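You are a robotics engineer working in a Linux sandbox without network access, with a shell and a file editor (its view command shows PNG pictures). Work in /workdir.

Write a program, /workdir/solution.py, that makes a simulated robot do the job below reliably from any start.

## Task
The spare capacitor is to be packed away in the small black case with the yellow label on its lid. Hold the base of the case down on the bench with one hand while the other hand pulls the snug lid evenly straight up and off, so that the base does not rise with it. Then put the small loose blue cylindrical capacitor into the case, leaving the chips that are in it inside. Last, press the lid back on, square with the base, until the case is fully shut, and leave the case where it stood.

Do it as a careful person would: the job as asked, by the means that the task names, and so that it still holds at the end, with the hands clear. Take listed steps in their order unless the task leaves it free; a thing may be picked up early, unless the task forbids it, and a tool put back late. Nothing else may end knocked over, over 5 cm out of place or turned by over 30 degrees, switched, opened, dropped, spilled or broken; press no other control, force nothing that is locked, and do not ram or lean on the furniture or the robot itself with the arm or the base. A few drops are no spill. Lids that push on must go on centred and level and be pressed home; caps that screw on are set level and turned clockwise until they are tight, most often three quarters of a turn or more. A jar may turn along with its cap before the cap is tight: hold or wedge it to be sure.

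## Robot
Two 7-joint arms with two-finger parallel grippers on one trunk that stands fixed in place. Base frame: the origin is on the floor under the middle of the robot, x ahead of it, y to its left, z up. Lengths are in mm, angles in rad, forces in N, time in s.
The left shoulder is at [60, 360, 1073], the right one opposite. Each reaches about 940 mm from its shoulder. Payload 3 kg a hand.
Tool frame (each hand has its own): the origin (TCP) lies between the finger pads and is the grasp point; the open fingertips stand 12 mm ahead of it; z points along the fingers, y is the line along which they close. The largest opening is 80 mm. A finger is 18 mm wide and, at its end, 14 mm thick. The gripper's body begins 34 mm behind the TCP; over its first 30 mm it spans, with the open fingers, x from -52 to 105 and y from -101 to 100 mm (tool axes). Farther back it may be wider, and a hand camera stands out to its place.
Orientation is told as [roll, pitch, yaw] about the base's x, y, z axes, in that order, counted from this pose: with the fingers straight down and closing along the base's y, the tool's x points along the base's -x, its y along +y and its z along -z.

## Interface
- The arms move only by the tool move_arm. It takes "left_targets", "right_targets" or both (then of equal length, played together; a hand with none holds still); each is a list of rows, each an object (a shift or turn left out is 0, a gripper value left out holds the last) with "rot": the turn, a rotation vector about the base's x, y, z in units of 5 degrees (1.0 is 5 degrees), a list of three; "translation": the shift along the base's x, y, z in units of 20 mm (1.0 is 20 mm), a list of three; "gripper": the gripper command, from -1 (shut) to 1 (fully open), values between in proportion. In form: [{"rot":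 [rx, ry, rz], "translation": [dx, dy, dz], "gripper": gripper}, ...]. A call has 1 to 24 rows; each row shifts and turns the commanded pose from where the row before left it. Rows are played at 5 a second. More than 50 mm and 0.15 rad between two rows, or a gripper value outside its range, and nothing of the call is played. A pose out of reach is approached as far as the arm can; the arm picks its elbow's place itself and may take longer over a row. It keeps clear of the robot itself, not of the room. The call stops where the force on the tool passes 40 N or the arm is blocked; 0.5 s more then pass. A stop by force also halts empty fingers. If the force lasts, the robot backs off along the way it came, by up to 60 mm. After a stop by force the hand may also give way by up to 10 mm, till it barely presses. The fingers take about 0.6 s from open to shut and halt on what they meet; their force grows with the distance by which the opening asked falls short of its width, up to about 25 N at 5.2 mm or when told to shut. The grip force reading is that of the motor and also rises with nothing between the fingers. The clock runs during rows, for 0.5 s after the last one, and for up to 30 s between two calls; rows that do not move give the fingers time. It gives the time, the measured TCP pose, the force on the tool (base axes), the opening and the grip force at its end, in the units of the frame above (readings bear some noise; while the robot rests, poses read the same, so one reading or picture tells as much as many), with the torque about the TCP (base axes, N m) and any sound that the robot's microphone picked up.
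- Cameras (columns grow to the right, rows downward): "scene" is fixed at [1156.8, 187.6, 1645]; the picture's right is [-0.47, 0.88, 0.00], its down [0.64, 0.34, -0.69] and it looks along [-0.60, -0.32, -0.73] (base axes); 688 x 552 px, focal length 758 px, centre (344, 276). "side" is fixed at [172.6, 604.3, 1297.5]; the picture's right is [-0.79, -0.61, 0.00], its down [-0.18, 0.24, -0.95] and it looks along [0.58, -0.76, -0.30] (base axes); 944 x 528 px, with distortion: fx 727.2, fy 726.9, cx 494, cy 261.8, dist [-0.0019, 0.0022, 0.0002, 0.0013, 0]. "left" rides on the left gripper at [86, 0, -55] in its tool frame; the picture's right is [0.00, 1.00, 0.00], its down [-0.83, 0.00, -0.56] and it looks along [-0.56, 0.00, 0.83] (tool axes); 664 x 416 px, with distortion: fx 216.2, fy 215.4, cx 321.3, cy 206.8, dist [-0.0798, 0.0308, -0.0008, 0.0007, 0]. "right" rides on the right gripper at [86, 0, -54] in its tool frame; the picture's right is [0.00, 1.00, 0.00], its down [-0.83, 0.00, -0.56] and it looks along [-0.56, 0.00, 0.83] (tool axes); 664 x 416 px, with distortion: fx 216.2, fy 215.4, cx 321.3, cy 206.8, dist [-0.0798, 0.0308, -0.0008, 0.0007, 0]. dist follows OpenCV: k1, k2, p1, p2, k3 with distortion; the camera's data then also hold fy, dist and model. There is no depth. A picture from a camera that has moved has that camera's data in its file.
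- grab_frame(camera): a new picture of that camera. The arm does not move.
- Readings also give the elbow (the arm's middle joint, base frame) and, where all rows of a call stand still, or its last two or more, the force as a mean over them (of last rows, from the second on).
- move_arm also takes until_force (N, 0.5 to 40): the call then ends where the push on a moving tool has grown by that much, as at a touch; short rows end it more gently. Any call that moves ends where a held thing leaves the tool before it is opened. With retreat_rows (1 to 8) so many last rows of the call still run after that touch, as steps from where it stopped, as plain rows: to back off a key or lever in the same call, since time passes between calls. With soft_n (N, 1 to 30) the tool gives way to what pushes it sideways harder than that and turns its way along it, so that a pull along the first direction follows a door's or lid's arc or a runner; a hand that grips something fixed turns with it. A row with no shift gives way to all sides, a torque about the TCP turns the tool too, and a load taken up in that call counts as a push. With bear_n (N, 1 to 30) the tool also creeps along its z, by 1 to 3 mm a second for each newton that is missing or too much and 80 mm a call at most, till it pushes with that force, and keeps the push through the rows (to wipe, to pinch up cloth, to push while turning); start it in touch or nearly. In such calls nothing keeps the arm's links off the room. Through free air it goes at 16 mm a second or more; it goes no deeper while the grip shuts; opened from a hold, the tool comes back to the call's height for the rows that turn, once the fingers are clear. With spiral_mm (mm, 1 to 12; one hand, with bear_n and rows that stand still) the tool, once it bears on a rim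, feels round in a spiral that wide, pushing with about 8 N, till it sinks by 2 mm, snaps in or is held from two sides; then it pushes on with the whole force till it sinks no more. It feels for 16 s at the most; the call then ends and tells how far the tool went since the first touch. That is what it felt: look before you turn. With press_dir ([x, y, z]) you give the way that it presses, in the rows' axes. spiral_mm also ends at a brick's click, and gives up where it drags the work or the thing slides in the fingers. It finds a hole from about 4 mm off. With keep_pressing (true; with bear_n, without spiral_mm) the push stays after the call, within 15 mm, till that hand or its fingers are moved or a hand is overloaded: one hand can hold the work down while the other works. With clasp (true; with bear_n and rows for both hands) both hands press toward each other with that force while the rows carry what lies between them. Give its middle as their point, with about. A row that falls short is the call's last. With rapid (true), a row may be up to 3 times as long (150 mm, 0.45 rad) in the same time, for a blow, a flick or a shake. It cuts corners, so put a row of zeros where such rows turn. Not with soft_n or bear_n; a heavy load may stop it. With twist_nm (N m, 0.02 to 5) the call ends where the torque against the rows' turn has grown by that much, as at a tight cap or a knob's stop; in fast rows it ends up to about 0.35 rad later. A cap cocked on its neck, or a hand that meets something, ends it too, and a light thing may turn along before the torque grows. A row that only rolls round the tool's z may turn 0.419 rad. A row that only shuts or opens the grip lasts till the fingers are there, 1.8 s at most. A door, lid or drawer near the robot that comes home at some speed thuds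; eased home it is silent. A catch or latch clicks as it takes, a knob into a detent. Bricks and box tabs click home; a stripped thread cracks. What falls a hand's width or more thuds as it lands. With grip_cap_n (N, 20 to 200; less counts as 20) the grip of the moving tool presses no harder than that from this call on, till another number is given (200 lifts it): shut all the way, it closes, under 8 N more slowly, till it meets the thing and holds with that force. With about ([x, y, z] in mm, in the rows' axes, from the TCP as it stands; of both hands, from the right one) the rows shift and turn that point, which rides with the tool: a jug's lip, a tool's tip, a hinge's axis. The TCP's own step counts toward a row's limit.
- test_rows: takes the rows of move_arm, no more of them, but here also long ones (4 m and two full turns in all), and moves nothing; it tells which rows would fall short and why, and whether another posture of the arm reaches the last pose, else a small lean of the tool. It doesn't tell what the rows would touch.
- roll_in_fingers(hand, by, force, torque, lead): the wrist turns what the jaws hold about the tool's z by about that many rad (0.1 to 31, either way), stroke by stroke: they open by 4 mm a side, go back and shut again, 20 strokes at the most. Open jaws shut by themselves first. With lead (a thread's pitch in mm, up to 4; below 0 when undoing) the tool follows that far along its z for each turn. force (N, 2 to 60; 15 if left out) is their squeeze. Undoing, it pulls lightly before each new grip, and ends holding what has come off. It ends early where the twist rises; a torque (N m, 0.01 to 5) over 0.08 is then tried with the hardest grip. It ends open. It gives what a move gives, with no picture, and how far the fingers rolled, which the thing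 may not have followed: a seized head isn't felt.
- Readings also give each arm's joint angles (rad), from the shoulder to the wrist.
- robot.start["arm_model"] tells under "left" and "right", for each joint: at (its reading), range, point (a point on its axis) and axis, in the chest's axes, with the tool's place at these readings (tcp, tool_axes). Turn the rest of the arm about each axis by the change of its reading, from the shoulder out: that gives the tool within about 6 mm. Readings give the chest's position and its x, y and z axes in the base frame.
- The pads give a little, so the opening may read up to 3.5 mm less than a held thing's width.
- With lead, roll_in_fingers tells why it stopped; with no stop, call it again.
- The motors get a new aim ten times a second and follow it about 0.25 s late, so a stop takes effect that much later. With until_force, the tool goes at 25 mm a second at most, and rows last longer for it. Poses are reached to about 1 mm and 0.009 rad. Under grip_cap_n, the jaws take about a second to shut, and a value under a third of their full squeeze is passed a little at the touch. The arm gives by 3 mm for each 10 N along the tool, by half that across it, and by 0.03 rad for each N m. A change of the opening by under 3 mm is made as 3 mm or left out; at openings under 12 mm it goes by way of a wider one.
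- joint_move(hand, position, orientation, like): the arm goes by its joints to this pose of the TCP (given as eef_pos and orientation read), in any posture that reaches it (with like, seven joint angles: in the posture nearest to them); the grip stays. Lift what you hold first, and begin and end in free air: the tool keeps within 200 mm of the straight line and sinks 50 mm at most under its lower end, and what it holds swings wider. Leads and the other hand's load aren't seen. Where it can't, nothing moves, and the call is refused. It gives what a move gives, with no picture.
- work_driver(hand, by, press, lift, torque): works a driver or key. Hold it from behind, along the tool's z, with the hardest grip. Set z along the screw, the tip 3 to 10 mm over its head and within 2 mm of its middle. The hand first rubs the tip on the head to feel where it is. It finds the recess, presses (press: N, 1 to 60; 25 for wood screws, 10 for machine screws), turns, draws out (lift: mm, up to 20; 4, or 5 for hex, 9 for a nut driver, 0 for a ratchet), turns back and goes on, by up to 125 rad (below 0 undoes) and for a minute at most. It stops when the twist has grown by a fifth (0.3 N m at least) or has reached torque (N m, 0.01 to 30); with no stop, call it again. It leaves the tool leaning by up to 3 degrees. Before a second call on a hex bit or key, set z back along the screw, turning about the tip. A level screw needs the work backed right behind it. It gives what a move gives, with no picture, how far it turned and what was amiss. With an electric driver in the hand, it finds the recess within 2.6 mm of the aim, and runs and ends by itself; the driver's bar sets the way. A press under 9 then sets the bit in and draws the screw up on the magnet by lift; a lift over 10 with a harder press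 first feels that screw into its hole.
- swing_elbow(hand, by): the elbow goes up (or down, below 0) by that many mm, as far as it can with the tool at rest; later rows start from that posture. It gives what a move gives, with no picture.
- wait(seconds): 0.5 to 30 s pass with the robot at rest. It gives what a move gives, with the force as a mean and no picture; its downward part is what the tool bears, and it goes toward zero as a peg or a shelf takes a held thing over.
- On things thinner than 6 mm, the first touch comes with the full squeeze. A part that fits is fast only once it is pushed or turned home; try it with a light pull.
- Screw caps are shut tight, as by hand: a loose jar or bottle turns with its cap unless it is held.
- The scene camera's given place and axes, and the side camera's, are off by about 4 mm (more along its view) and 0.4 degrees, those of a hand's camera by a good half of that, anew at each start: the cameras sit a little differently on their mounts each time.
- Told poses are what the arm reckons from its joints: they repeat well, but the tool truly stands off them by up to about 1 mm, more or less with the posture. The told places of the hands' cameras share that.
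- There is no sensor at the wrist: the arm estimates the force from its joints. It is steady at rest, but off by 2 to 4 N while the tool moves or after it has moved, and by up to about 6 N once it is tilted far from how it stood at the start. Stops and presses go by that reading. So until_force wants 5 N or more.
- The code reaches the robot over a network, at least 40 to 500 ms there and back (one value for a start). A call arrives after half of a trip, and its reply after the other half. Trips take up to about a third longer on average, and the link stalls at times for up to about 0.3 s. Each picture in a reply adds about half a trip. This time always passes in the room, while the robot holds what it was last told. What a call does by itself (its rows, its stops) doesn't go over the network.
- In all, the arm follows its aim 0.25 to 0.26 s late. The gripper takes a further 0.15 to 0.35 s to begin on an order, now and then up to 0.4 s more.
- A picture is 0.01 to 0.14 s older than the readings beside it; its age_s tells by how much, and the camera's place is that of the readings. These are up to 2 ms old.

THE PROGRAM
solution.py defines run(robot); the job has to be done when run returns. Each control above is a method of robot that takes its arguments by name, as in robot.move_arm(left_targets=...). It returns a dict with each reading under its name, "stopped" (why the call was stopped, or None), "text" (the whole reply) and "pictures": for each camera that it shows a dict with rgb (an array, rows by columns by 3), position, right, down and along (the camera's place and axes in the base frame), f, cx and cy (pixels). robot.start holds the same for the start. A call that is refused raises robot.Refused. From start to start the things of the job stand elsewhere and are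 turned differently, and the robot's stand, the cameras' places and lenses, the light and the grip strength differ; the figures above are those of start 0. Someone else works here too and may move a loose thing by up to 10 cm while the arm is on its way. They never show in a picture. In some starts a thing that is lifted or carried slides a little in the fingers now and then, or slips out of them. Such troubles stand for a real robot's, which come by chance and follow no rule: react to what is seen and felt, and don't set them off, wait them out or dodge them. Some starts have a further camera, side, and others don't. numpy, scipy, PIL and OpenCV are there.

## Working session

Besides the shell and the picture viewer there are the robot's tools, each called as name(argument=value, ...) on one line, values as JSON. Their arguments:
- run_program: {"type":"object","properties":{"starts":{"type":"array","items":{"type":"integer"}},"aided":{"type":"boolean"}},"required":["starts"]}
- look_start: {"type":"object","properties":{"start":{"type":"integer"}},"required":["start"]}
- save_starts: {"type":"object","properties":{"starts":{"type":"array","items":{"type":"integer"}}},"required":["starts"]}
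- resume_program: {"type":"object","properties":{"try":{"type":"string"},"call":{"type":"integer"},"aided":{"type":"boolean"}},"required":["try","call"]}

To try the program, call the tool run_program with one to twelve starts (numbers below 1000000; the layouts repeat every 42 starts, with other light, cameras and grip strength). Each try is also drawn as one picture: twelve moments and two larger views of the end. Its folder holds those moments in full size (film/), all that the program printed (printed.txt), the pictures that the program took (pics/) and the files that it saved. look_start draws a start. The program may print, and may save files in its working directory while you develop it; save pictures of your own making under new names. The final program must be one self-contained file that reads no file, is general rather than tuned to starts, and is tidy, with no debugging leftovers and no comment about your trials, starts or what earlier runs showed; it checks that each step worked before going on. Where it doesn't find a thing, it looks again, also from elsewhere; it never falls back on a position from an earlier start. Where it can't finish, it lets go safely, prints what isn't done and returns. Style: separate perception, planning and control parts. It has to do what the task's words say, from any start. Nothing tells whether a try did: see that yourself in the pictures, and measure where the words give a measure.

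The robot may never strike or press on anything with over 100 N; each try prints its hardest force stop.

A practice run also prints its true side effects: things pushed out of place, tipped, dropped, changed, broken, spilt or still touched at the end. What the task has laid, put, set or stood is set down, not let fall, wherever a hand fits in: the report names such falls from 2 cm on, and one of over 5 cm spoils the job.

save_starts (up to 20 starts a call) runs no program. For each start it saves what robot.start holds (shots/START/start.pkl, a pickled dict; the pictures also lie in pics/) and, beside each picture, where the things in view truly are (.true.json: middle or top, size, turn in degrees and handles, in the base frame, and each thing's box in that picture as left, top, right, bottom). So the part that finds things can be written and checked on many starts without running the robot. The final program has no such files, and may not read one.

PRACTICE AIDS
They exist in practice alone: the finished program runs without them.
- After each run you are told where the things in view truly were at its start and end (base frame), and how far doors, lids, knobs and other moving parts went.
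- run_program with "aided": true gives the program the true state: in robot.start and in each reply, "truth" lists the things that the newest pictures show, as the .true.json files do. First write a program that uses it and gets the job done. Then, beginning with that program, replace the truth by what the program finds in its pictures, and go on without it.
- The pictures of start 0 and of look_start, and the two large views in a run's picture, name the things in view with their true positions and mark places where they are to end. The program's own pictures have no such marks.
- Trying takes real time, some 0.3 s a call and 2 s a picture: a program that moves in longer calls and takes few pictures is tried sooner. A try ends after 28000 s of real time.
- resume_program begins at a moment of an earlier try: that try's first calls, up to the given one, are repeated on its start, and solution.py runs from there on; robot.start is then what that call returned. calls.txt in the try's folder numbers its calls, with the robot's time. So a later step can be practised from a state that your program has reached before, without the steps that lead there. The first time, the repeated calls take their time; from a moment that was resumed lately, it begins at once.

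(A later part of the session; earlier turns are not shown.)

run_program(starts=[18,19,22,23,24,25], aided=true)

```text
start 18: the program ran to its end; ended at 156 s after 131 calls; force stops 0; side effects: none; picture: runs/019_start18/film.png
truly, at the start (base frame, mm): black chip case middle [729.0, 49.0, 870.0], turned 0.0 degrees; spare capacitor middle [815.0, -226.0, 855.0], turned 126.0 degrees; chip case lid middle [729.0, 49.0, 896.0], turned 0.0 degrees
truly, at the end (base frame, mm): black chip case middle [728.0, 48.0, 870.0], turned 0.0 degrees; spare capacitor middle [734.0, 49.0, 883.0], turned -178.0 degrees; chip case lid middle [728.0, 48.0, 896.0], turned -1.0 degrees; new relay middle [936.0, -203.0, 863.0], turned -96.0 degrees; new relay middle [956.0, -205.0, 863.0], turned -96.0 degrees; iron cord middle [976.0, 96.0, 856.0]; control board middle [965.0, -181.0, 869.0], turned -96.0 degrees; pliers middle [913.0, 291.0, 858.0], turned -70.0 degrees; lacquer brush middle [998.0, -22.0, 854.0], turned 2.0 degrees; flux brush middle [998.0, -2.0, 854.0], turned 2.0 degrees; cover flap middle [1022.0, -192.0, 880.0], turned to -0.0 degrees (shut 0.0, open 110.0); old relay middle [944.0, -304.0, 861.0], turned 15.0 degrees; small solder reel middle [1045.0, -65.0, 866.0], turned -90.0 degrees; old relay middle [966.0, -302.0, 861.0], turned -135.0 degrees; silicone work mat middle [1018.0, -262.0, 857.0], turned -90.0 degrees; tip tinner tin middle [1080.0, -132.0, 871.0], turned -70.0 degrees
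truly, parts that move: cover flap turns from 0 (shut) to 110 (open) degrees: -0 at the start, -0 to -0 on the way, -0 at the end; preheater power key slides from 0 (shut) to 2 (open) mm: -0 at the start, -0 to -0 on the way, -0 at the end
Trying again: the capacitor is no longer where it was.
Trying again: a move was cut short: emulated drop.
The capacitor is in the case, and the case is shut where it stood.

start 19: the program ran to its end; ended at 162 s after 143 calls; force stops 0; side effects: none; picture: runs/019_start19/film.png
truly, at the start (base frame, mm): black chip case middle [729.0, 99.0, 870.0], turned 0.0 degrees; spare capacitor middle [777.0, 2.0, 855.0], turned 0.0 degrees; chip case lid middle [729.0, 99.0, 896.0], turned 0.0 degrees
truly, at the end (base frame, mm): black chip case middle [741.0, 99.0, 870.0], turned 0.0 degrees; spare capacitor middle [746.0, 100.0, 883.0], turned 0.0 degrees; chip case lid middle [741.0, 99.0, 897.0], turned -1.0 degrees; new relay middle [936.0, -153.0, 863.0], turned -96.0 degrees; lacquer brush middle [998.0, 28.0, 854.0], turned 2.0 degrees; flux brush middle [998.0, 48.0, 854.0], turned 2.0 degrees; iron cord middle [976.0, 146.0, 856.0]; new relay middle [956.0, -155.0, 863.0], turned -96.0 degrees; control board middle [965.0, -131.0, 869.0], turned -96.0 degrees; pliers middle [913.0, 341.0, 858.0], turned -70.0 degrees; small solder reel middle [1045.0, -15.0, 866.0], turned -90.0 degrees; cover flap middle [1022.0, -142.0, 880.0], turned to -0.0 degrees (shut 0.0, open 110.0); old relay middle [944.0, -254.0, 861.0], turned 15.0 degrees; old relay middle [966.0, -252.0, 861.0], turned -135.0 degrees; tip tinner tin middle [1080.0, -82.0, 871.0], turned -70.0 degrees; preheater power key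 middle [921.0, 450.0, 876.0], slid to -0.0 (shut 0.0, open 2.0)
truly, parts that move: cover flap turns from 0 (shut) to 110 (open) degrees: -0 at the start, -0 to -0 on the way, -0 at the end; preheater power key slides from 0 (shut) to 2 (open) mm: -0 at the start, -0 to -0 on the way, -0 at the end; preheater dial turns from 0 (shut) to 240 (open) degrees: 0 at the start, 0 to 0 on the way, 0 at the end
Trying again: a move was cut short: emulated drop.
Trying again: a move was cut short: stopped in row 5 (right hand): the held thing left the tool; the commanded pose is now the measured one.
Trying again: the lid has slipped out of the fingers.
Trying again: the left hand cannot get at the lid.
Trying again: the left hand cannot get at the lid.
Trying again: the left hand cannot get at the lid.
Trying again: the left hand cannot get at the lid.
Trying again: the left hand cannot get at the lid.
Trying again: the left hand cannot get at the lid.
Not done: pressing the lid back on; leaving the case where it stood (the left hand cannot get at the lid).

start 22: the program ran to its end; ended at 137 s after 122 calls; force stops 0; side effects: none; picture: runs/019_start22/film.png
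truly, at the start (base frame, mm): black chip case middle [779.0, 99.0, 870.0], turned 0.0 degrees; spare capacitor middle [767.0, -127.0, 855.0], turned 91.0 degrees; chip case lid middle [779.0, 99.0, 896.0], turned 0.0 degrees
truly, at the end (base frame, mm): black chip case middle [778.0, 99.0, 870.0], turned 0.0 degrees; spare capacitor middle [768.0, 99.0, 883.0], turned 8.0 degrees; chip case lid middle [778.0, 99.0, 896.0], turned 0.0 degrees; new relay middle [986.0, -153.0, 863.0], turned -96.0 degrees; new relay middle [1006.0, -155.0, 863.0], turned -96.0 degrees; iron cord middle [1026.0, 146.0, 856.0]; control board middle [1015.0, -131.0, 869.0], turned -96.0 degrees; pliers middle [963.0, 341.0, 858.0], turned -70.0 degrees; lacquer brush middle [1048.0, 28.0, 854.0], turned 2.0 degrees; flux brush middle [1048.0, 48.0, 854.0], turned 2.0 degrees; cover flap middle [1072.0, -142.0, 880.0], turned to -0.0 degrees (shut 0.0, open 110.0); old relay middle [994.0, -254.0, 861.0], turned 15.0 degrees; small solder reel middle [1095.0, -15.0, 866.0], turned -90.0 degrees; old relay middle [1016.0, -252.0, 861.0], turned -135.0 degrees; silicone work mat middle [1068.0, -212.0, 857.0], turned -90.0 degrees; tip tinner tin middle [1130.0, -82.0, 871.0], turned -70.0 degrees
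truly, parts that move: cover flap turns from 0 (shut) to 110 (open) degrees: -0 at the start, -0 to -0 on the way, -0 at the end; preheater power key slides from 0 (shut) to 2 (open) mm: -0 at the start, -0 to -0 on the way, -0 at the end; preheater dial turns from 0 (shut) to 240 (open) degrees: 0 at the start, 0 to 0 on the way, 0 at the end
Trying again: a move was cut short: emulated drop.
Trying again: the left hand did not get round the lid.
The capacitor is in the case, and the case is shut where it stood.

start 23: the program ran to its end; ended at 185 s after 152 calls; force stops 0; side effects: none; picture: runs/019_start23/film.png
truly, at the start (base frame, mm): black chip case middle [729.0, 99.0, 870.0], turned 0.0 degrees; spare capacitor middle [809.0, -45.0, 855.0], turned -151.0 degrees; chip case lid middle [729.0, 99.0, 896.0], turned 0.0 degrees
truly, at the end (base frame, mm): black chip case middle [728.0, 99.0, 870.0], turned 0.0 degrees; chip case lid middle [728.0, 99.0, 896.0], turned 0.0 degrees; new relay middle [936.0, -153.0, 863.0], turned -96.0 degrees; new relay middle [956.0, -155.0, 863.0], turned -96.0 degrees; control board middle [965.0, -131.0, 869.0], turned -96.0 degrees; iron cord middle [976.0, 146.0, 856.0]; lacquer brush middle [998.0, 28.0, 854.0], turned 2.0 degrees; pliers middle [913.0, 341.0, 858.0], turned -70.0 degrees; flux brush middle [998.0, 48.0, 854.0], turned 2.0 degrees; cover flap middle [1022.0, -142.0, 880.0], turned to -0.0 degrees (shut 0.0, open 110.0); old relay middle [944.0, -254.0, 861.0], turned 15.0 degrees; small solder reel middle [1045.0, -15.0, 866.0], turned -90.0 degrees; old relay middle [966.0, -252.0, 861.0], turned -135.0 degrees; silicone work mat middle [1018.0, -212.0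, 857.0], turned -90.0 degrees; tip tinner tin middle [1080.0, -82.0, 871.0], turned -70.0 degrees; preheater power key middle [921.0, 450.0, 876.0], slid to -0.0 (shut 0.0, open 2.0)
truly, parts that move: cover flap turns from 0 (shut) to 110 (open) degrees: -0 at the start, -0 to -0 on the way, -0 at the end; preheater power key slides from 0 (shut) to 2 (open) mm: -0 at the start, -0 to -0 on the way, -0 at the end; preheater dial turns from 0 (shut) to 240 (open) degrees: 0 at the start, 0 to 0 on the way, 0 at the end
Trying again: a move was cut short: emulated drop.
Trying again: a move was cut short: stopped in row 5 (left hand): the held thing left the tool; the commanded pose is now the measured one.
The capacitor is in the case, and the case is shut where it stood.

start 24: the program ran to its end; ended at 199 s after 167 calls; force stops 0; side effects: none; picture: runs/019_start24/film.png
truly, at the start (base frame, mm): black chip case middle [829.0, 149.0, 870.0], turned 0.0 degrees; spare capacitor middle [832.0, -10.0, 855.0], turned 6.0 degrees; chip case lid middle [829.0, 149.0, 896.0], turned 0.0 degrees
truly, at the end (base frame, mm): black chip case middle [829.0, 149.0, 870.0], turned 0.0 degrees; chip case lid middle [829.0, 149.0, 896.0], turned 0.0 degrees; iron cord middle [1076.0, 196.0, 856.0]; pliers middle [1013.0, 391.0, 858.0], turned -70.0 degrees; new relay middle [1036.0, -103.0, 863.0], turned -96.0 degrees; new relay middle [1056.0, -105.0, 863.0], turned -96.0 degrees; control board middle [1065.0, -81.0, 869.0], turned -96.0 degrees; flux brush middle [1098.0, 98.0, 854.0], turned 2.0 degrees; lacquer brush middle [1098.0, 78.0, 854.0], turned 2.0 degrees; old relay middle [1044.0, -204.0, 861.0], turned 15.0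 degrees; cover flap middle [1122.0, -92.0, 880.0], turned to -0.0 degrees (shut 0.0, open 110.0); small solder reel middle [1145.0, 35.0, 866.0], turned -90.0 degrees; old relay middle [1066.0, -202.0, 861.0], turned -135.0 degrees; soldering iron middle [1201.0, 285.0, 891.0], turned -90.0 degrees; silicone work mat middle [1118.0, -162.0, 857.0], turned -90.0 degrees; preheater dial middle [1011.0, 544.0, 874.0], turned to 0.0 degrees (shut 0.0, open 240.0)
truly, parts that move: cover flap turns from 0 (shut) to 110 (open) degrees: -0 at the start, -0 to -0 on the way, -0 at the end; preheater power key slides from 0 (shut) to 2 (open) mm: -0 at the start, -0 to -0 on the way, -0 at the end; preheater dial turns from 0 (shut) to 240 (open) degrees: 0 at the start, 0 to 0 on the way, 0 at the end
Trying again: the left hand did not get round the lid.
Trying again: a move was cut short: emulated drop.
The capacitor is in the case, and the case is shut where it stood.

start 25: the program ran to its end; ended at 241 s after 153 calls; force stops 0; side effects: none; picture: runs/019_start25/film.png
truly, at the start (base frame, mm): black chip case middle [779.0, 99.0, 870.0], turned 0.0 degrees; spare capacitor middle [745.0, -28.0, 855.0], turned -125.0 degrees; chip case lid middle [779.0, 99.0, 896.0], turned 0.0 degrees
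truly, at the end (base frame, mm): black chip case middle [777.0, 99.0, 870.0], turned 0.0 degrees; chip case lid middle [777.0, 99.0, 896.0], turned 1.0 degrees; new relay middle [986.0, -153.0, 863.0], turned -96.0 degrees; new relay middle [1006.0, -155.0, 863.0], turned -96.0 degrees; iron cord middle [1026.0, 146.0, 856.0]; control board middle [1015.0, -131.0, 869.0], turned -96.0 degrees; pliers middle [963.0, 341.0, 858.0], turned -70.0 degrees; lacquer brush middle [1048.0, 28.0, 854.0], turned 2.0 degrees; flux brush middle [1048.0, 48.0, 854.0], turned 2.0 degrees; cover flap middle [1072.0, -142.0, 880.0], turned to -0.0 degrees (shut 0.0, open 110.0); small solder reel middle [1095.0, -15.0, 866.0], turned -90.0 degrees; silicone work mat middle [1068.0, -212.0, 857.0], turned -90.0 degrees; tip tinner tin middle [1130.0, -82.0, 871.0], turned -70.0 degrees; preheater power key middle [971.0, 450.0, 876.0], slid to -0.0 (shut 0.0, open 2.0); soldering iron middle [1151.0, 235.0, 891.0], turned -90.0 degrees; module cover middle [1117.0, -148.0, 880.0], turned -97.0 degrees
truly, parts that move: cover flap turns from 0 (shut) to 110 (open) degrees: -0 at the start, -0 to -0 on the way, -0 at the end; preheater dial turns from 0 (shut) to 240 (open) degrees: 0 at the start, 0 to 0 on the way, 0 at the end; preheater power key slides from 0 (shut) to 2 (open) mm: -0 at the start, -0 to -0 on the way, -0 at the end
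Trying again: a move was cut short: emulated drop.
Trying again: a move was cut short: stopped in row 5 (left hand): the held thing left the tool; the commanded pose is now the measured one.
The capacitor is in the case, and the case is shut where it stood.
```

```bash
cd /workdir && ls && wc -l src/*.py && cat src/a_head.py && cat src/c_plan.py
```

```text
build.sh
cond.py
dev.py
ed.py
exp1.py
exp2.py
exp3.py
exp4.py
exp5.py
exp6.py
exp7.py
exp8.py
fit2d.py
geo.py
lg.sh
lib0.py
m1.py
mont.py
pics
plan.txt
plan_test.py
queue.txt
runs
see_test.py
shots
solution.py
src
src_v1
src_v2
start0
summ.py
t1.py
t2.py
t3.py
t4.py
t5.py
t6.py
t7.py
t8.py
tab.py
v
  126 src/a_head.py
  487 src/b_see.py
  286 src/c_plan.py
  580 src/d_control.py
   71 src/z_dev.py
 1550 total
"""Pack the spare capacitor into the black chip case.

The right hand holds the base down while the left hand pulls the lid off. The
right hand then fetches the capacitor, and the left presses the lid home again.
Lengths are in mm, angles in rad, forces in N.
"""
from collections import namedtuple

import cv2
import numpy as np
from scipy.spatial.transform import Rotation

# The things. The case's frame stands on the bench under its middle, with x
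# across the case and y along it. The lid's frame is the same while it is on.
BASE_SIZE = np.array([57.0, 98.0, 40.0])
LID_SIZE = np.array([58.0, 99.0, 12.0])
LABEL_SIZE = np.array([41.0, 18.4])
LABEL_OFFSET = 21.6
WALL = 3.0
FOAM_TOP = 28.0
CHIP_TOP = 32.0
CAN_RADIUS = 5.0
CAN_LENGTH = 16.0
LEAD_LENGTH = 14.0
CASE_HEIGHT = BASE_SIZE[2] + LID_SIZE[2]

HANDS = ("left", "right")
SHOULDER = {"left": np.array([60.0, 360.0, 1073.0]), "right": np.array([60.0, -360.0, 1073.0])}
ARM_LENGTH = 950.0
UP = np.array([0.0, 0.0, 1.0])


class Failure(Exception):
    """A step could not be done."""


# =============================================================================
# Geometry
# =============================================================================

class Pose:
    """A place p and axes R (as columns)."""

    def __init__(self, p, R=np.eye(3)):
        self.p = np.array(p, float)
        self.R = np.array(R, float)

    def __matmul__(self, other):
        return Pose(self.p + self.R @ other.p, self.R @ other.R)

    def inverse(self):
        return Pose(-self.p @ self.R, self.R.T)

    def apply(self, points):
        return np.asarray(points) @ self.R.T + self.p

    def local(self, points):
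        return (np.asarray(points) - self.p) @ self.R

    def shifted(self, shift):
        return Pose(self.p + shift, self.R)

    def raised(self, height):
        return self.shifted(height * UP)

    @property
    def yaw(self):
        return np.arctan2(self.R[1, 0], self.R[0, 0])

    @property
    def tilt(self):
        return np.arccos(np.clip(self.R[2, 2], -1, 1))


def turn(vector):
    return Rotation.from_rotvec(vector).as_matrix()


def turn_between(start, end):
    return Rotation.from_matrix(end @ start.T).as_rotvec()


def flat_pose(p, yaw):
    return Pose(p, turn(yaw * UP))


def wrap(angle, period=2 * np.pi):
    return (angle + period / 2) % period - period / 2


def apart(one, other):
    """How far the ends of the case move between two poses, roughly."""
    return norm(one.p - other.p) + LID_SIZE[1] / 2 * norm(turn_between(one.R, other.R))


def norm(vectors):
    return np.linalg.norm(vectors, axis=-1)


def grid(*axes):
    return np.stack(np.meshgrid(*axes, indexing="ij"), -1).reshape(-1, len(axes))


class Box(namedtuple("Box", "size bottom")):
    """A box over the origin of its frame."""

    @property
    def centre(self):
        return (self.bottom + self.size[2] / 2) * UP

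    @property
    def corners(self):
        return self.centre + grid([-0.5, 0.5], [-0.5, 0.5], [-0.5, 0.5]) * self.size

    def distance(self, pose, points):
        """The signed distance of points from the box at a pose."""
        beyond = np.abs(pose.local(points) - self.centre) - self.size / 2
        return norm(np.maximum(beyond, 0)) + np.minimum(beyond.max(-1), 0)


BASE = Box(BASE_SIZE, 0.0)
LID = Box(LID_SIZE, BASE_SIZE[2])

# The can's place (a radius above the bench), the yaw of its axis, the side of its
# leads (as votes for or against that way), and whether it stands on end.
Capacitor = namedtuple("Capacitor", "centre yaw leads upright")
# =============================================================================
# Planning
# =============================================================================

WRIST_BACK, WRIST_ASIDE = 207.0, 88.0
EASY_STRETCH, HOLD_STRETCH, FULL_STRETCH = 700.0, 713.5, 716.5
LAST_JOINT_RANGE = (-3.45, 1.88)
SPIN_MIDDLE = {"left": np.radians(-65), "right": np.radians(65)}
FINGERS_DOWN = np.diag([-1.0, 1.0, -1.0])
WIDE_OPEN = 80.0
PICK_OPENING = 24.0
PINCH_OPENING = 7.5
RELEASE_OPENING = 17.0
TIP_CLEARANCE = 0.5
CARRY_GAP = 7.0


# ---- The hands and their reach ----

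def hand_axes(heading, pitch, roll=0.0):
    """Tool axes with the camera's side toward heading and raised by pitch."""
    angles = np.stack(np.broadcast_arrays(heading, roll, -np.asarray(pitch)), -1)
    return Rotation.from_euler("ZXY", angles).as_matrix() @ np.diag([1.0, -1.0, -1.0])


def finger_points(opening):
    points = []
    for z, half_width, thickness in ((12, 9, 14.5), (-6, 9, 16), (-20, 10, 22), (-34, 11, 27)):
        inner, outer = opening / 2, opening / 2 + thickness
        points.append(grid([-half_width, 0, half_width], [-outer, -inner, inner, outer], [z]))
    return np.concatenate(points)


def palm_points():
    across = np.linspace(-101, 101, 13)
    camera = [(97, -49), (110, -68), (89, -82), (76, -62), (55, -78)]
    ring = np.linspace(0, 2 * np.pi, 12, endpoint=False)
    return np.concatenate([
        grid([-21, 0, 21], across, [-34]),
        grid([-28, 28], across, [-70, -105]),
        grid([-52], [-17, 0, 17], [-45, -81]),
        [(x, y, z) for x, z in camera for y in (-13, 13)],
        [(50 * np.cos(a), 50 * np.sin(a), z) for a in ring for z in (-110, -165)],
    ])


PALM = palm_points()


def lowest(pose, points):
    return pose.apply(points)[:, 2].min()


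def stretch(hand, p, R):
    """The shortest distance from the shoulder to the wrist for a tool pose."""
    z = R[..., 2]
    arm = p - WRIST_BACK * z - SHOULDER[hand]
    along = (arm * z).sum(-1)
    return np.hypot(along, norm(arm - along[..., None] * z) - WRIST_ASIDE)


def in_reach(hand, p, R, limit=FULL_STRETCH):
    """Whether the arm is long enough for a tool pose, and its last joint turns far enough."""
    arm = p - SHOULDER[hand]
    angle = np.arctan2(-(arm * R[..., 1]).sum(-1), -(arm * R[..., 0]).sum(-1))
    angle = -angle if hand == "right" else angle
    low, high = LAST_JOINT_RANGE
    return ((angle - low) % (2 * np.pi) <= high - low) & (stretch(hand, p, R) <= limit)


def lean_and_spin(hand, R):
    """Split tool axes into a lean and a spin, unwound as the wrist allows."""
    axis = np.cross(-UP, R[:, 2])
    lean = axis / max(norm(axis), 1e-9) * np.arctan2(norm(axis), -R[2, 2])
    spin = Pose(np.zeros(3), turn(-lean) @ R @ FINGERS_DOWN).yaw
    return lean, SPIN_MIDDLE[hand] + wrap(spin - SPIN_MIDDLE[hand])


def blend(hand, start, end, step):
    """Poses from start to end, at most step mm and a row's turn apart."""
    lean0, spin0 = lean_and_spin(hand, start.R)
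    lean1, spin1 = lean_and_spin(hand, end.R)
    angle = norm(lean1 - lean0) + abs(spin1 - spin0)
    count = int(np.ceil(max(norm(end.p - start.p) / step, angle / 0.135, 1)))
    return [Pose(start.p + t * (end.p - start.p),
                 turn(lean0 + t * (lean1 - lean0)) @ turn((spin0 + t * (spin1 - spin0)) * UP) @ FINGERS_DOWN)
            for t in np.arange(1, count + 1) / count]


def arch(start, end, level):
    """A way from start to end that crosses at this height or above."""
    return [pose.raised(excess(level, pose.p[2])) for pose in (start, end)] + [end]


def excess(value, limit):
    return np.maximum(value - limit, 0)


# ---- Grips on the case, in its frame ----

def lid_grip(pitch, heading=np.pi / 2, along=2.0):
    """A grip across the lid in which the fingertips stay just above its lower edge."""
    hand = Pose([0, along, 0], hand_axes(heading, pitch))
    return hand.raised(LID.bottom + 1.0 - lowest(hand, finger_points(WIDE_OPEN)))


# The hands lean away from each other, so that both fit on the case at once.
LID_GRIP = lid_grip(np.radians(-40))
BASE_GRIP = Pose([0, -46, 26], hand_axes(np.pi / 2, np.radians(50)))
RIGHT_WATCHING = BASE_GRIP.shifted([0, -40, 20])
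RIGHT_ABOVE = BASE_GRIP.shifted([0, -80, 100])
RIGHT_ASIDE = BASE_GRIP.shifted([0, -170, 110])
LEFT_ABOVE = LID_GRIP.shifted([0, 60, 100])


def grip_depth(lid_in_hand):
    """How far the fingertips reach down the sides of the lid."""
    return CASE_HEIGHT - lowest(lid_in_hand.inverse(), finger_points(WIDE_OPEN))


def plan_lid_pick(lid, base, home):
    """A grip on the loose lid that can also press it on and slide the case home; or None."""
    fingers = finger_points(WIDE_OPEN)
    best, least = None, np.inf
    for side, lean, along in grid([1, -1], np.arange(-20, 51, 5), np.arange(-28, 29, 7)):
        grip = lid_grip(-side * np.radians(lean), side * np.pi / 2, along)
        pick, press, last = lid @ grip, base @ grip, home @ grip
        gap = BASE.distance(base, pick.apply(np.concatenate([fingers, PALM]))).min()
        cost = ((lean - 30) / 20) ** 2 + (along / 12) ** 2 + 3 * (side < 0) + (excess(8, gap) / 3) ** 2
        clear = gap > 2 and lowest(pick, fingers) > base.p[2] - 1 and lowest(pick, PALM) > base.p[2] + 6
        if cost < least and clear and all(in_reach("left", pose.p, pose.R) for pose in (pick, press, last)):
            best, least = grip, cost
    return best


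def plan_lid_rest(lid, lid_in_hand, bench):
    """The hand's pose that sets the lid on the bench, one end first if the palm needs the room."""
    for slope in np.radians(np.arange(0, 16)):
        rest = flat_pose(lid.p, lid.yaw) @ Pose(np.zeros(3), turn([slope, 0, 0]))
        rest = rest.raised(bench - lowest(rest, LID.corners))
        if lowest(rest @ lid_in_hand.inverse(), PALM) > bench + 6:
            break
    return rest @ lid_in_hand.inverse()


# ---- The capacitor ----

def pinch_point(pitch):
    """Where the can's middle comes to lie between pads that are just clear of the bench."""
    slope = abs(pitch)
    height = CAN_RADIUS - TIP_CLEARANCE
    ahead = min(height / max(np.tan(slope), 1e-6), 18 * np.cos(slope))
    middle = (ahead - height * np.tan(slope)) / 2
    side = -1.0 if pitch >= 0 else 1.0
    level = np.array([np.cos(pitch), 0, np.sin(pitch)])
    up = np.array([np.sin(pitch), 0, -np.cos(pitch)])
    return np.array([9 * side, 0, 12]) - side * middle * level + height * up


def can_underside(pitch):
    """Points on the underside of the held can and its leads, in the tool's frame."""
    level = np.array([np.cos(pitch), 0, np.sin(pitch)])
    up = np.array([np.sin(pitch), 0, -np.cos(pitch)])
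    ends = np.array([-1, 1])[:, None] * level
    return pinch_point(pitch) + np.concatenate([
        ends * CAN_LENGTH / 2 - CAN_RADIUS * up, ends * (CAN_LENGTH / 2 + LEAD_LENGTH) - 2.5 * up])


def plan_release(hand, base, bed, pitch):
    """The best (cost, tool pose) that lays a can, picked at this pitch, on the bed.

    bed is the place along the base where the foam is free. The can is to lie
    across the base, let go from as low as the chips allow.
    """
    side, skew, nod, roll = grid([0, np.pi], np.radians(np.arange(-24, 25, 6)),
                                 np.radians(np.arange(-20, 21, 5)), np.radians(np.arange(-12, 13, 4))).T
    R = hand_axes(base.yaw + side + skew, pitch + nod, roll)
    centre = pinch_point(pitch)

    def drop(points):
        return -(R[:, 2] @ (points - centre).T).min(1)

    can_drop = drop(can_underside(pitch))
    height = np.maximum.reduce([FOAM_TOP + 1.0 + can_drop,
                                CHIP_TOP + 2.0 + drop(finger_points(RELEASE_OPENING)),
                                BASE_SIZE[2] + 4.0 + drop(PALM[np.abs(PALM[:, 0]) < 60]),
                                20.0 + drop(PALM)])
    p = base.apply([0, bed, 0]) + height[:, None] * UP - R @ centre
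    fall = height - can_drop - FOAM_TOP
    cost = ((fall / 5) ** 2 + (skew / np.radians(16)) ** 2 + (nod / np.radians(12)) ** 2
            + (roll / np.radians(8)) ** 2 + (excess(stretch(hand, p, R), EASY_STRETCH) / 10) ** 2)
    cost[(fall > 12) | ~in_reach(hand, p, R)] = np.inf
    best = cost.argmin()
    return cost[best], Pose(p[best], R[best])


Pick = namedtuple("Pick", "cost hand pose pitch")


def plan_picks(hand, capacitor, base, bed=0.0, lid=None):
    """Ways to take the capacitor from the bench and lay it in the base, best first.

    The jaws close across the can, or up to some skew off that where the arm's
    reach, the base or the loose lid asks for it; round an upright can, any way.
    """
    pitches = np.radians(np.arange(-25, 46, 5))
    skews = np.radians([0, -7, 7, -14, 14, -21, 21, -28, 28, -36, 36, -45, 45])
    side, skew, index, roll = grid([0, np.pi], skews, np.arange(len(pitches)),
                                   np.radians([0, -2.5, 2.5, -5, 5])).T
    index = index.astype(int)
    pitch = pitches[index]
    heading, skew = (2 * skew, 0.0) if capacitor.upright else (capacitor.yaw + skew, skew)
    R = hand_axes(heading + side, pitch, roll)
    fingers = finger_points(PICK_OPENING)
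    centres = np.array([pinch_point(angle) for angle in pitches])[index]
    p = capacitor.centre - np.einsum("nij,nj->ni", R, centres)
    p[:, 2] = capacitor.centre[2] - CAN_RADIUS + TIP_CLEARANCE - (R[:, 2] @ fingers.T).min(1)
    release = np.array([plan_release(hand, base, bed, angle)[0] for angle in pitches])
    cost = ((skew / np.radians(14)) ** 2 + (pitch / np.radians(18)) ** 2 + (roll / np.radians(3)) ** 2
            + excess(-pitch, 0) + (excess(stretch(hand, p, R), EASY_STRETCH) / 12) ** 2 + release[index])
    usable = np.flatnonzero(in_reach(hand, p, R) & np.isfinite(cost))
    points = p[usable, None] + np.concatenate([fingers, PALM]) @ R[usable].transpose(0, 2, 1)
    gap = BASE.distance(base, points).min(-1)
    if lid:
        gap = np.minimum(gap, LID.distance(lid, points).min(-1))
    cost[usable] += (excess(11, gap) / 4) ** 2
    usable = usable[gap > 3]
    return [Pick(cost[i], hand, Pose(p[i], R[i]), pitch[i]) for i in usable[np.argsort(cost[usable])]]


def plan_carry(pick, release, base, lid):
    """A way for the held can that stays low over the bench and rises only to pass the base or the lid."""
    points = np.concatenate([finger_points(RELEASE_OPENING), PALM, can_underside(pick.pitch)])
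    poses = [pick.pose] + blend(pick.hand, pick.pose, release.raised(pick.pose.p[2] - release.p[2]), 18.0)
    placed = np.array([pose.apply(points) for pose in poses])
    floor = np.full(placed.shape[:2], base.p[2])
    for box, pose in ((BASE, base), (LID, lid)):
        if pose:
            near = (np.abs(pose.local(placed)[..., :2]) < box.size[:2] / 2 + 26).all(-1)
            floor[near] = np.maximum(floor[near], pose.apply(box.corners)[:, 2].max())
    lifts = np.maximum.accumulate((floor + CARRY_GAP - placed[..., 2]).max(1))
    return [pose.raised(lift) for pose, lift in zip(poses, lifts)]


# ---- Where to work ----

def can_hold(spot):
    grips = {"left": spot @ LID_GRIP, "right": spot @ BASE_GRIP}
    return all(in_reach(hand, grip.p, grip.R, HOLD_STRETCH) for hand, grip in grips.items())


def can_slide(case, spot, capacitor, ground):
    """Whether the case stays on bare bench, and off the capacitor, on its way to a spot."""
    way = [flat_pose(case.p + t * (spot.p - case.p), case.yaw + t * wrap(spot.yaw - case.yaw))
           for t in np.linspace(0, 1, 9)]
    if capacitor:
        gaps = [BASE.distance(pose, capacitor.centre) for pose in way]
        if min(gaps) < min(gaps[0], CAN_LENGTH / 2 + LEAD_LENGTH + 5) - 0.1:
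            return False
    sole = grid(np.linspace(-0.5, 0.5, 7), np.linspace(-0.5, 0.5, 11), [0]) * (BASE_SIZE + 8)
    swept = np.concatenate([pose.apply(sole) for pose in way])
    fresh = swept[BASE.distance(case, swept) > 12]
    return len(fresh) == 0 or ground.bare(fresh).mean() > 0.93


def plan_work_spot(case, capacitor, ground):
    """Where to work on the case: where it stands, unless reach or the capacitor asks for a slide."""
    moves = grid(np.arange(-64, 41, 2.0), np.arange(-160, 161, 8.0), np.radians(np.arange(-40, 41, 10)))
    efforts = norm(moves[:, :2]) / 8 + 30 * np.abs(moves[:, 2]) + 6 * moves.any(1)
    best, least, tried = None, np.inf, []
    for i in np.argsort(efforts):
        if efforts[i] >= least or len(tried) > 80:
            break
        spot = flat_pose(case.p + [*moves[i, :2], 0], case.yaw + moves[i, 2])
        mark = moves[i] * [1, 1, 60]
        if (tried and norm(np.array(tried) - mark).min() < 12) or not can_hold(spot):
            continue
        if can_slide(case, spot, capacitor, ground):
            tried.append(mark)
            picks = plan_picks("right", capacitor, spot) if capacitor else []
            cost = efforts[i] + (picks[0].cost if picks else 100 * bool(capacitor))
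            if cost < least:
                best, least = spot, cost
    if best is None:
        raise Failure("both hands cannot reach the case")
    return best
```

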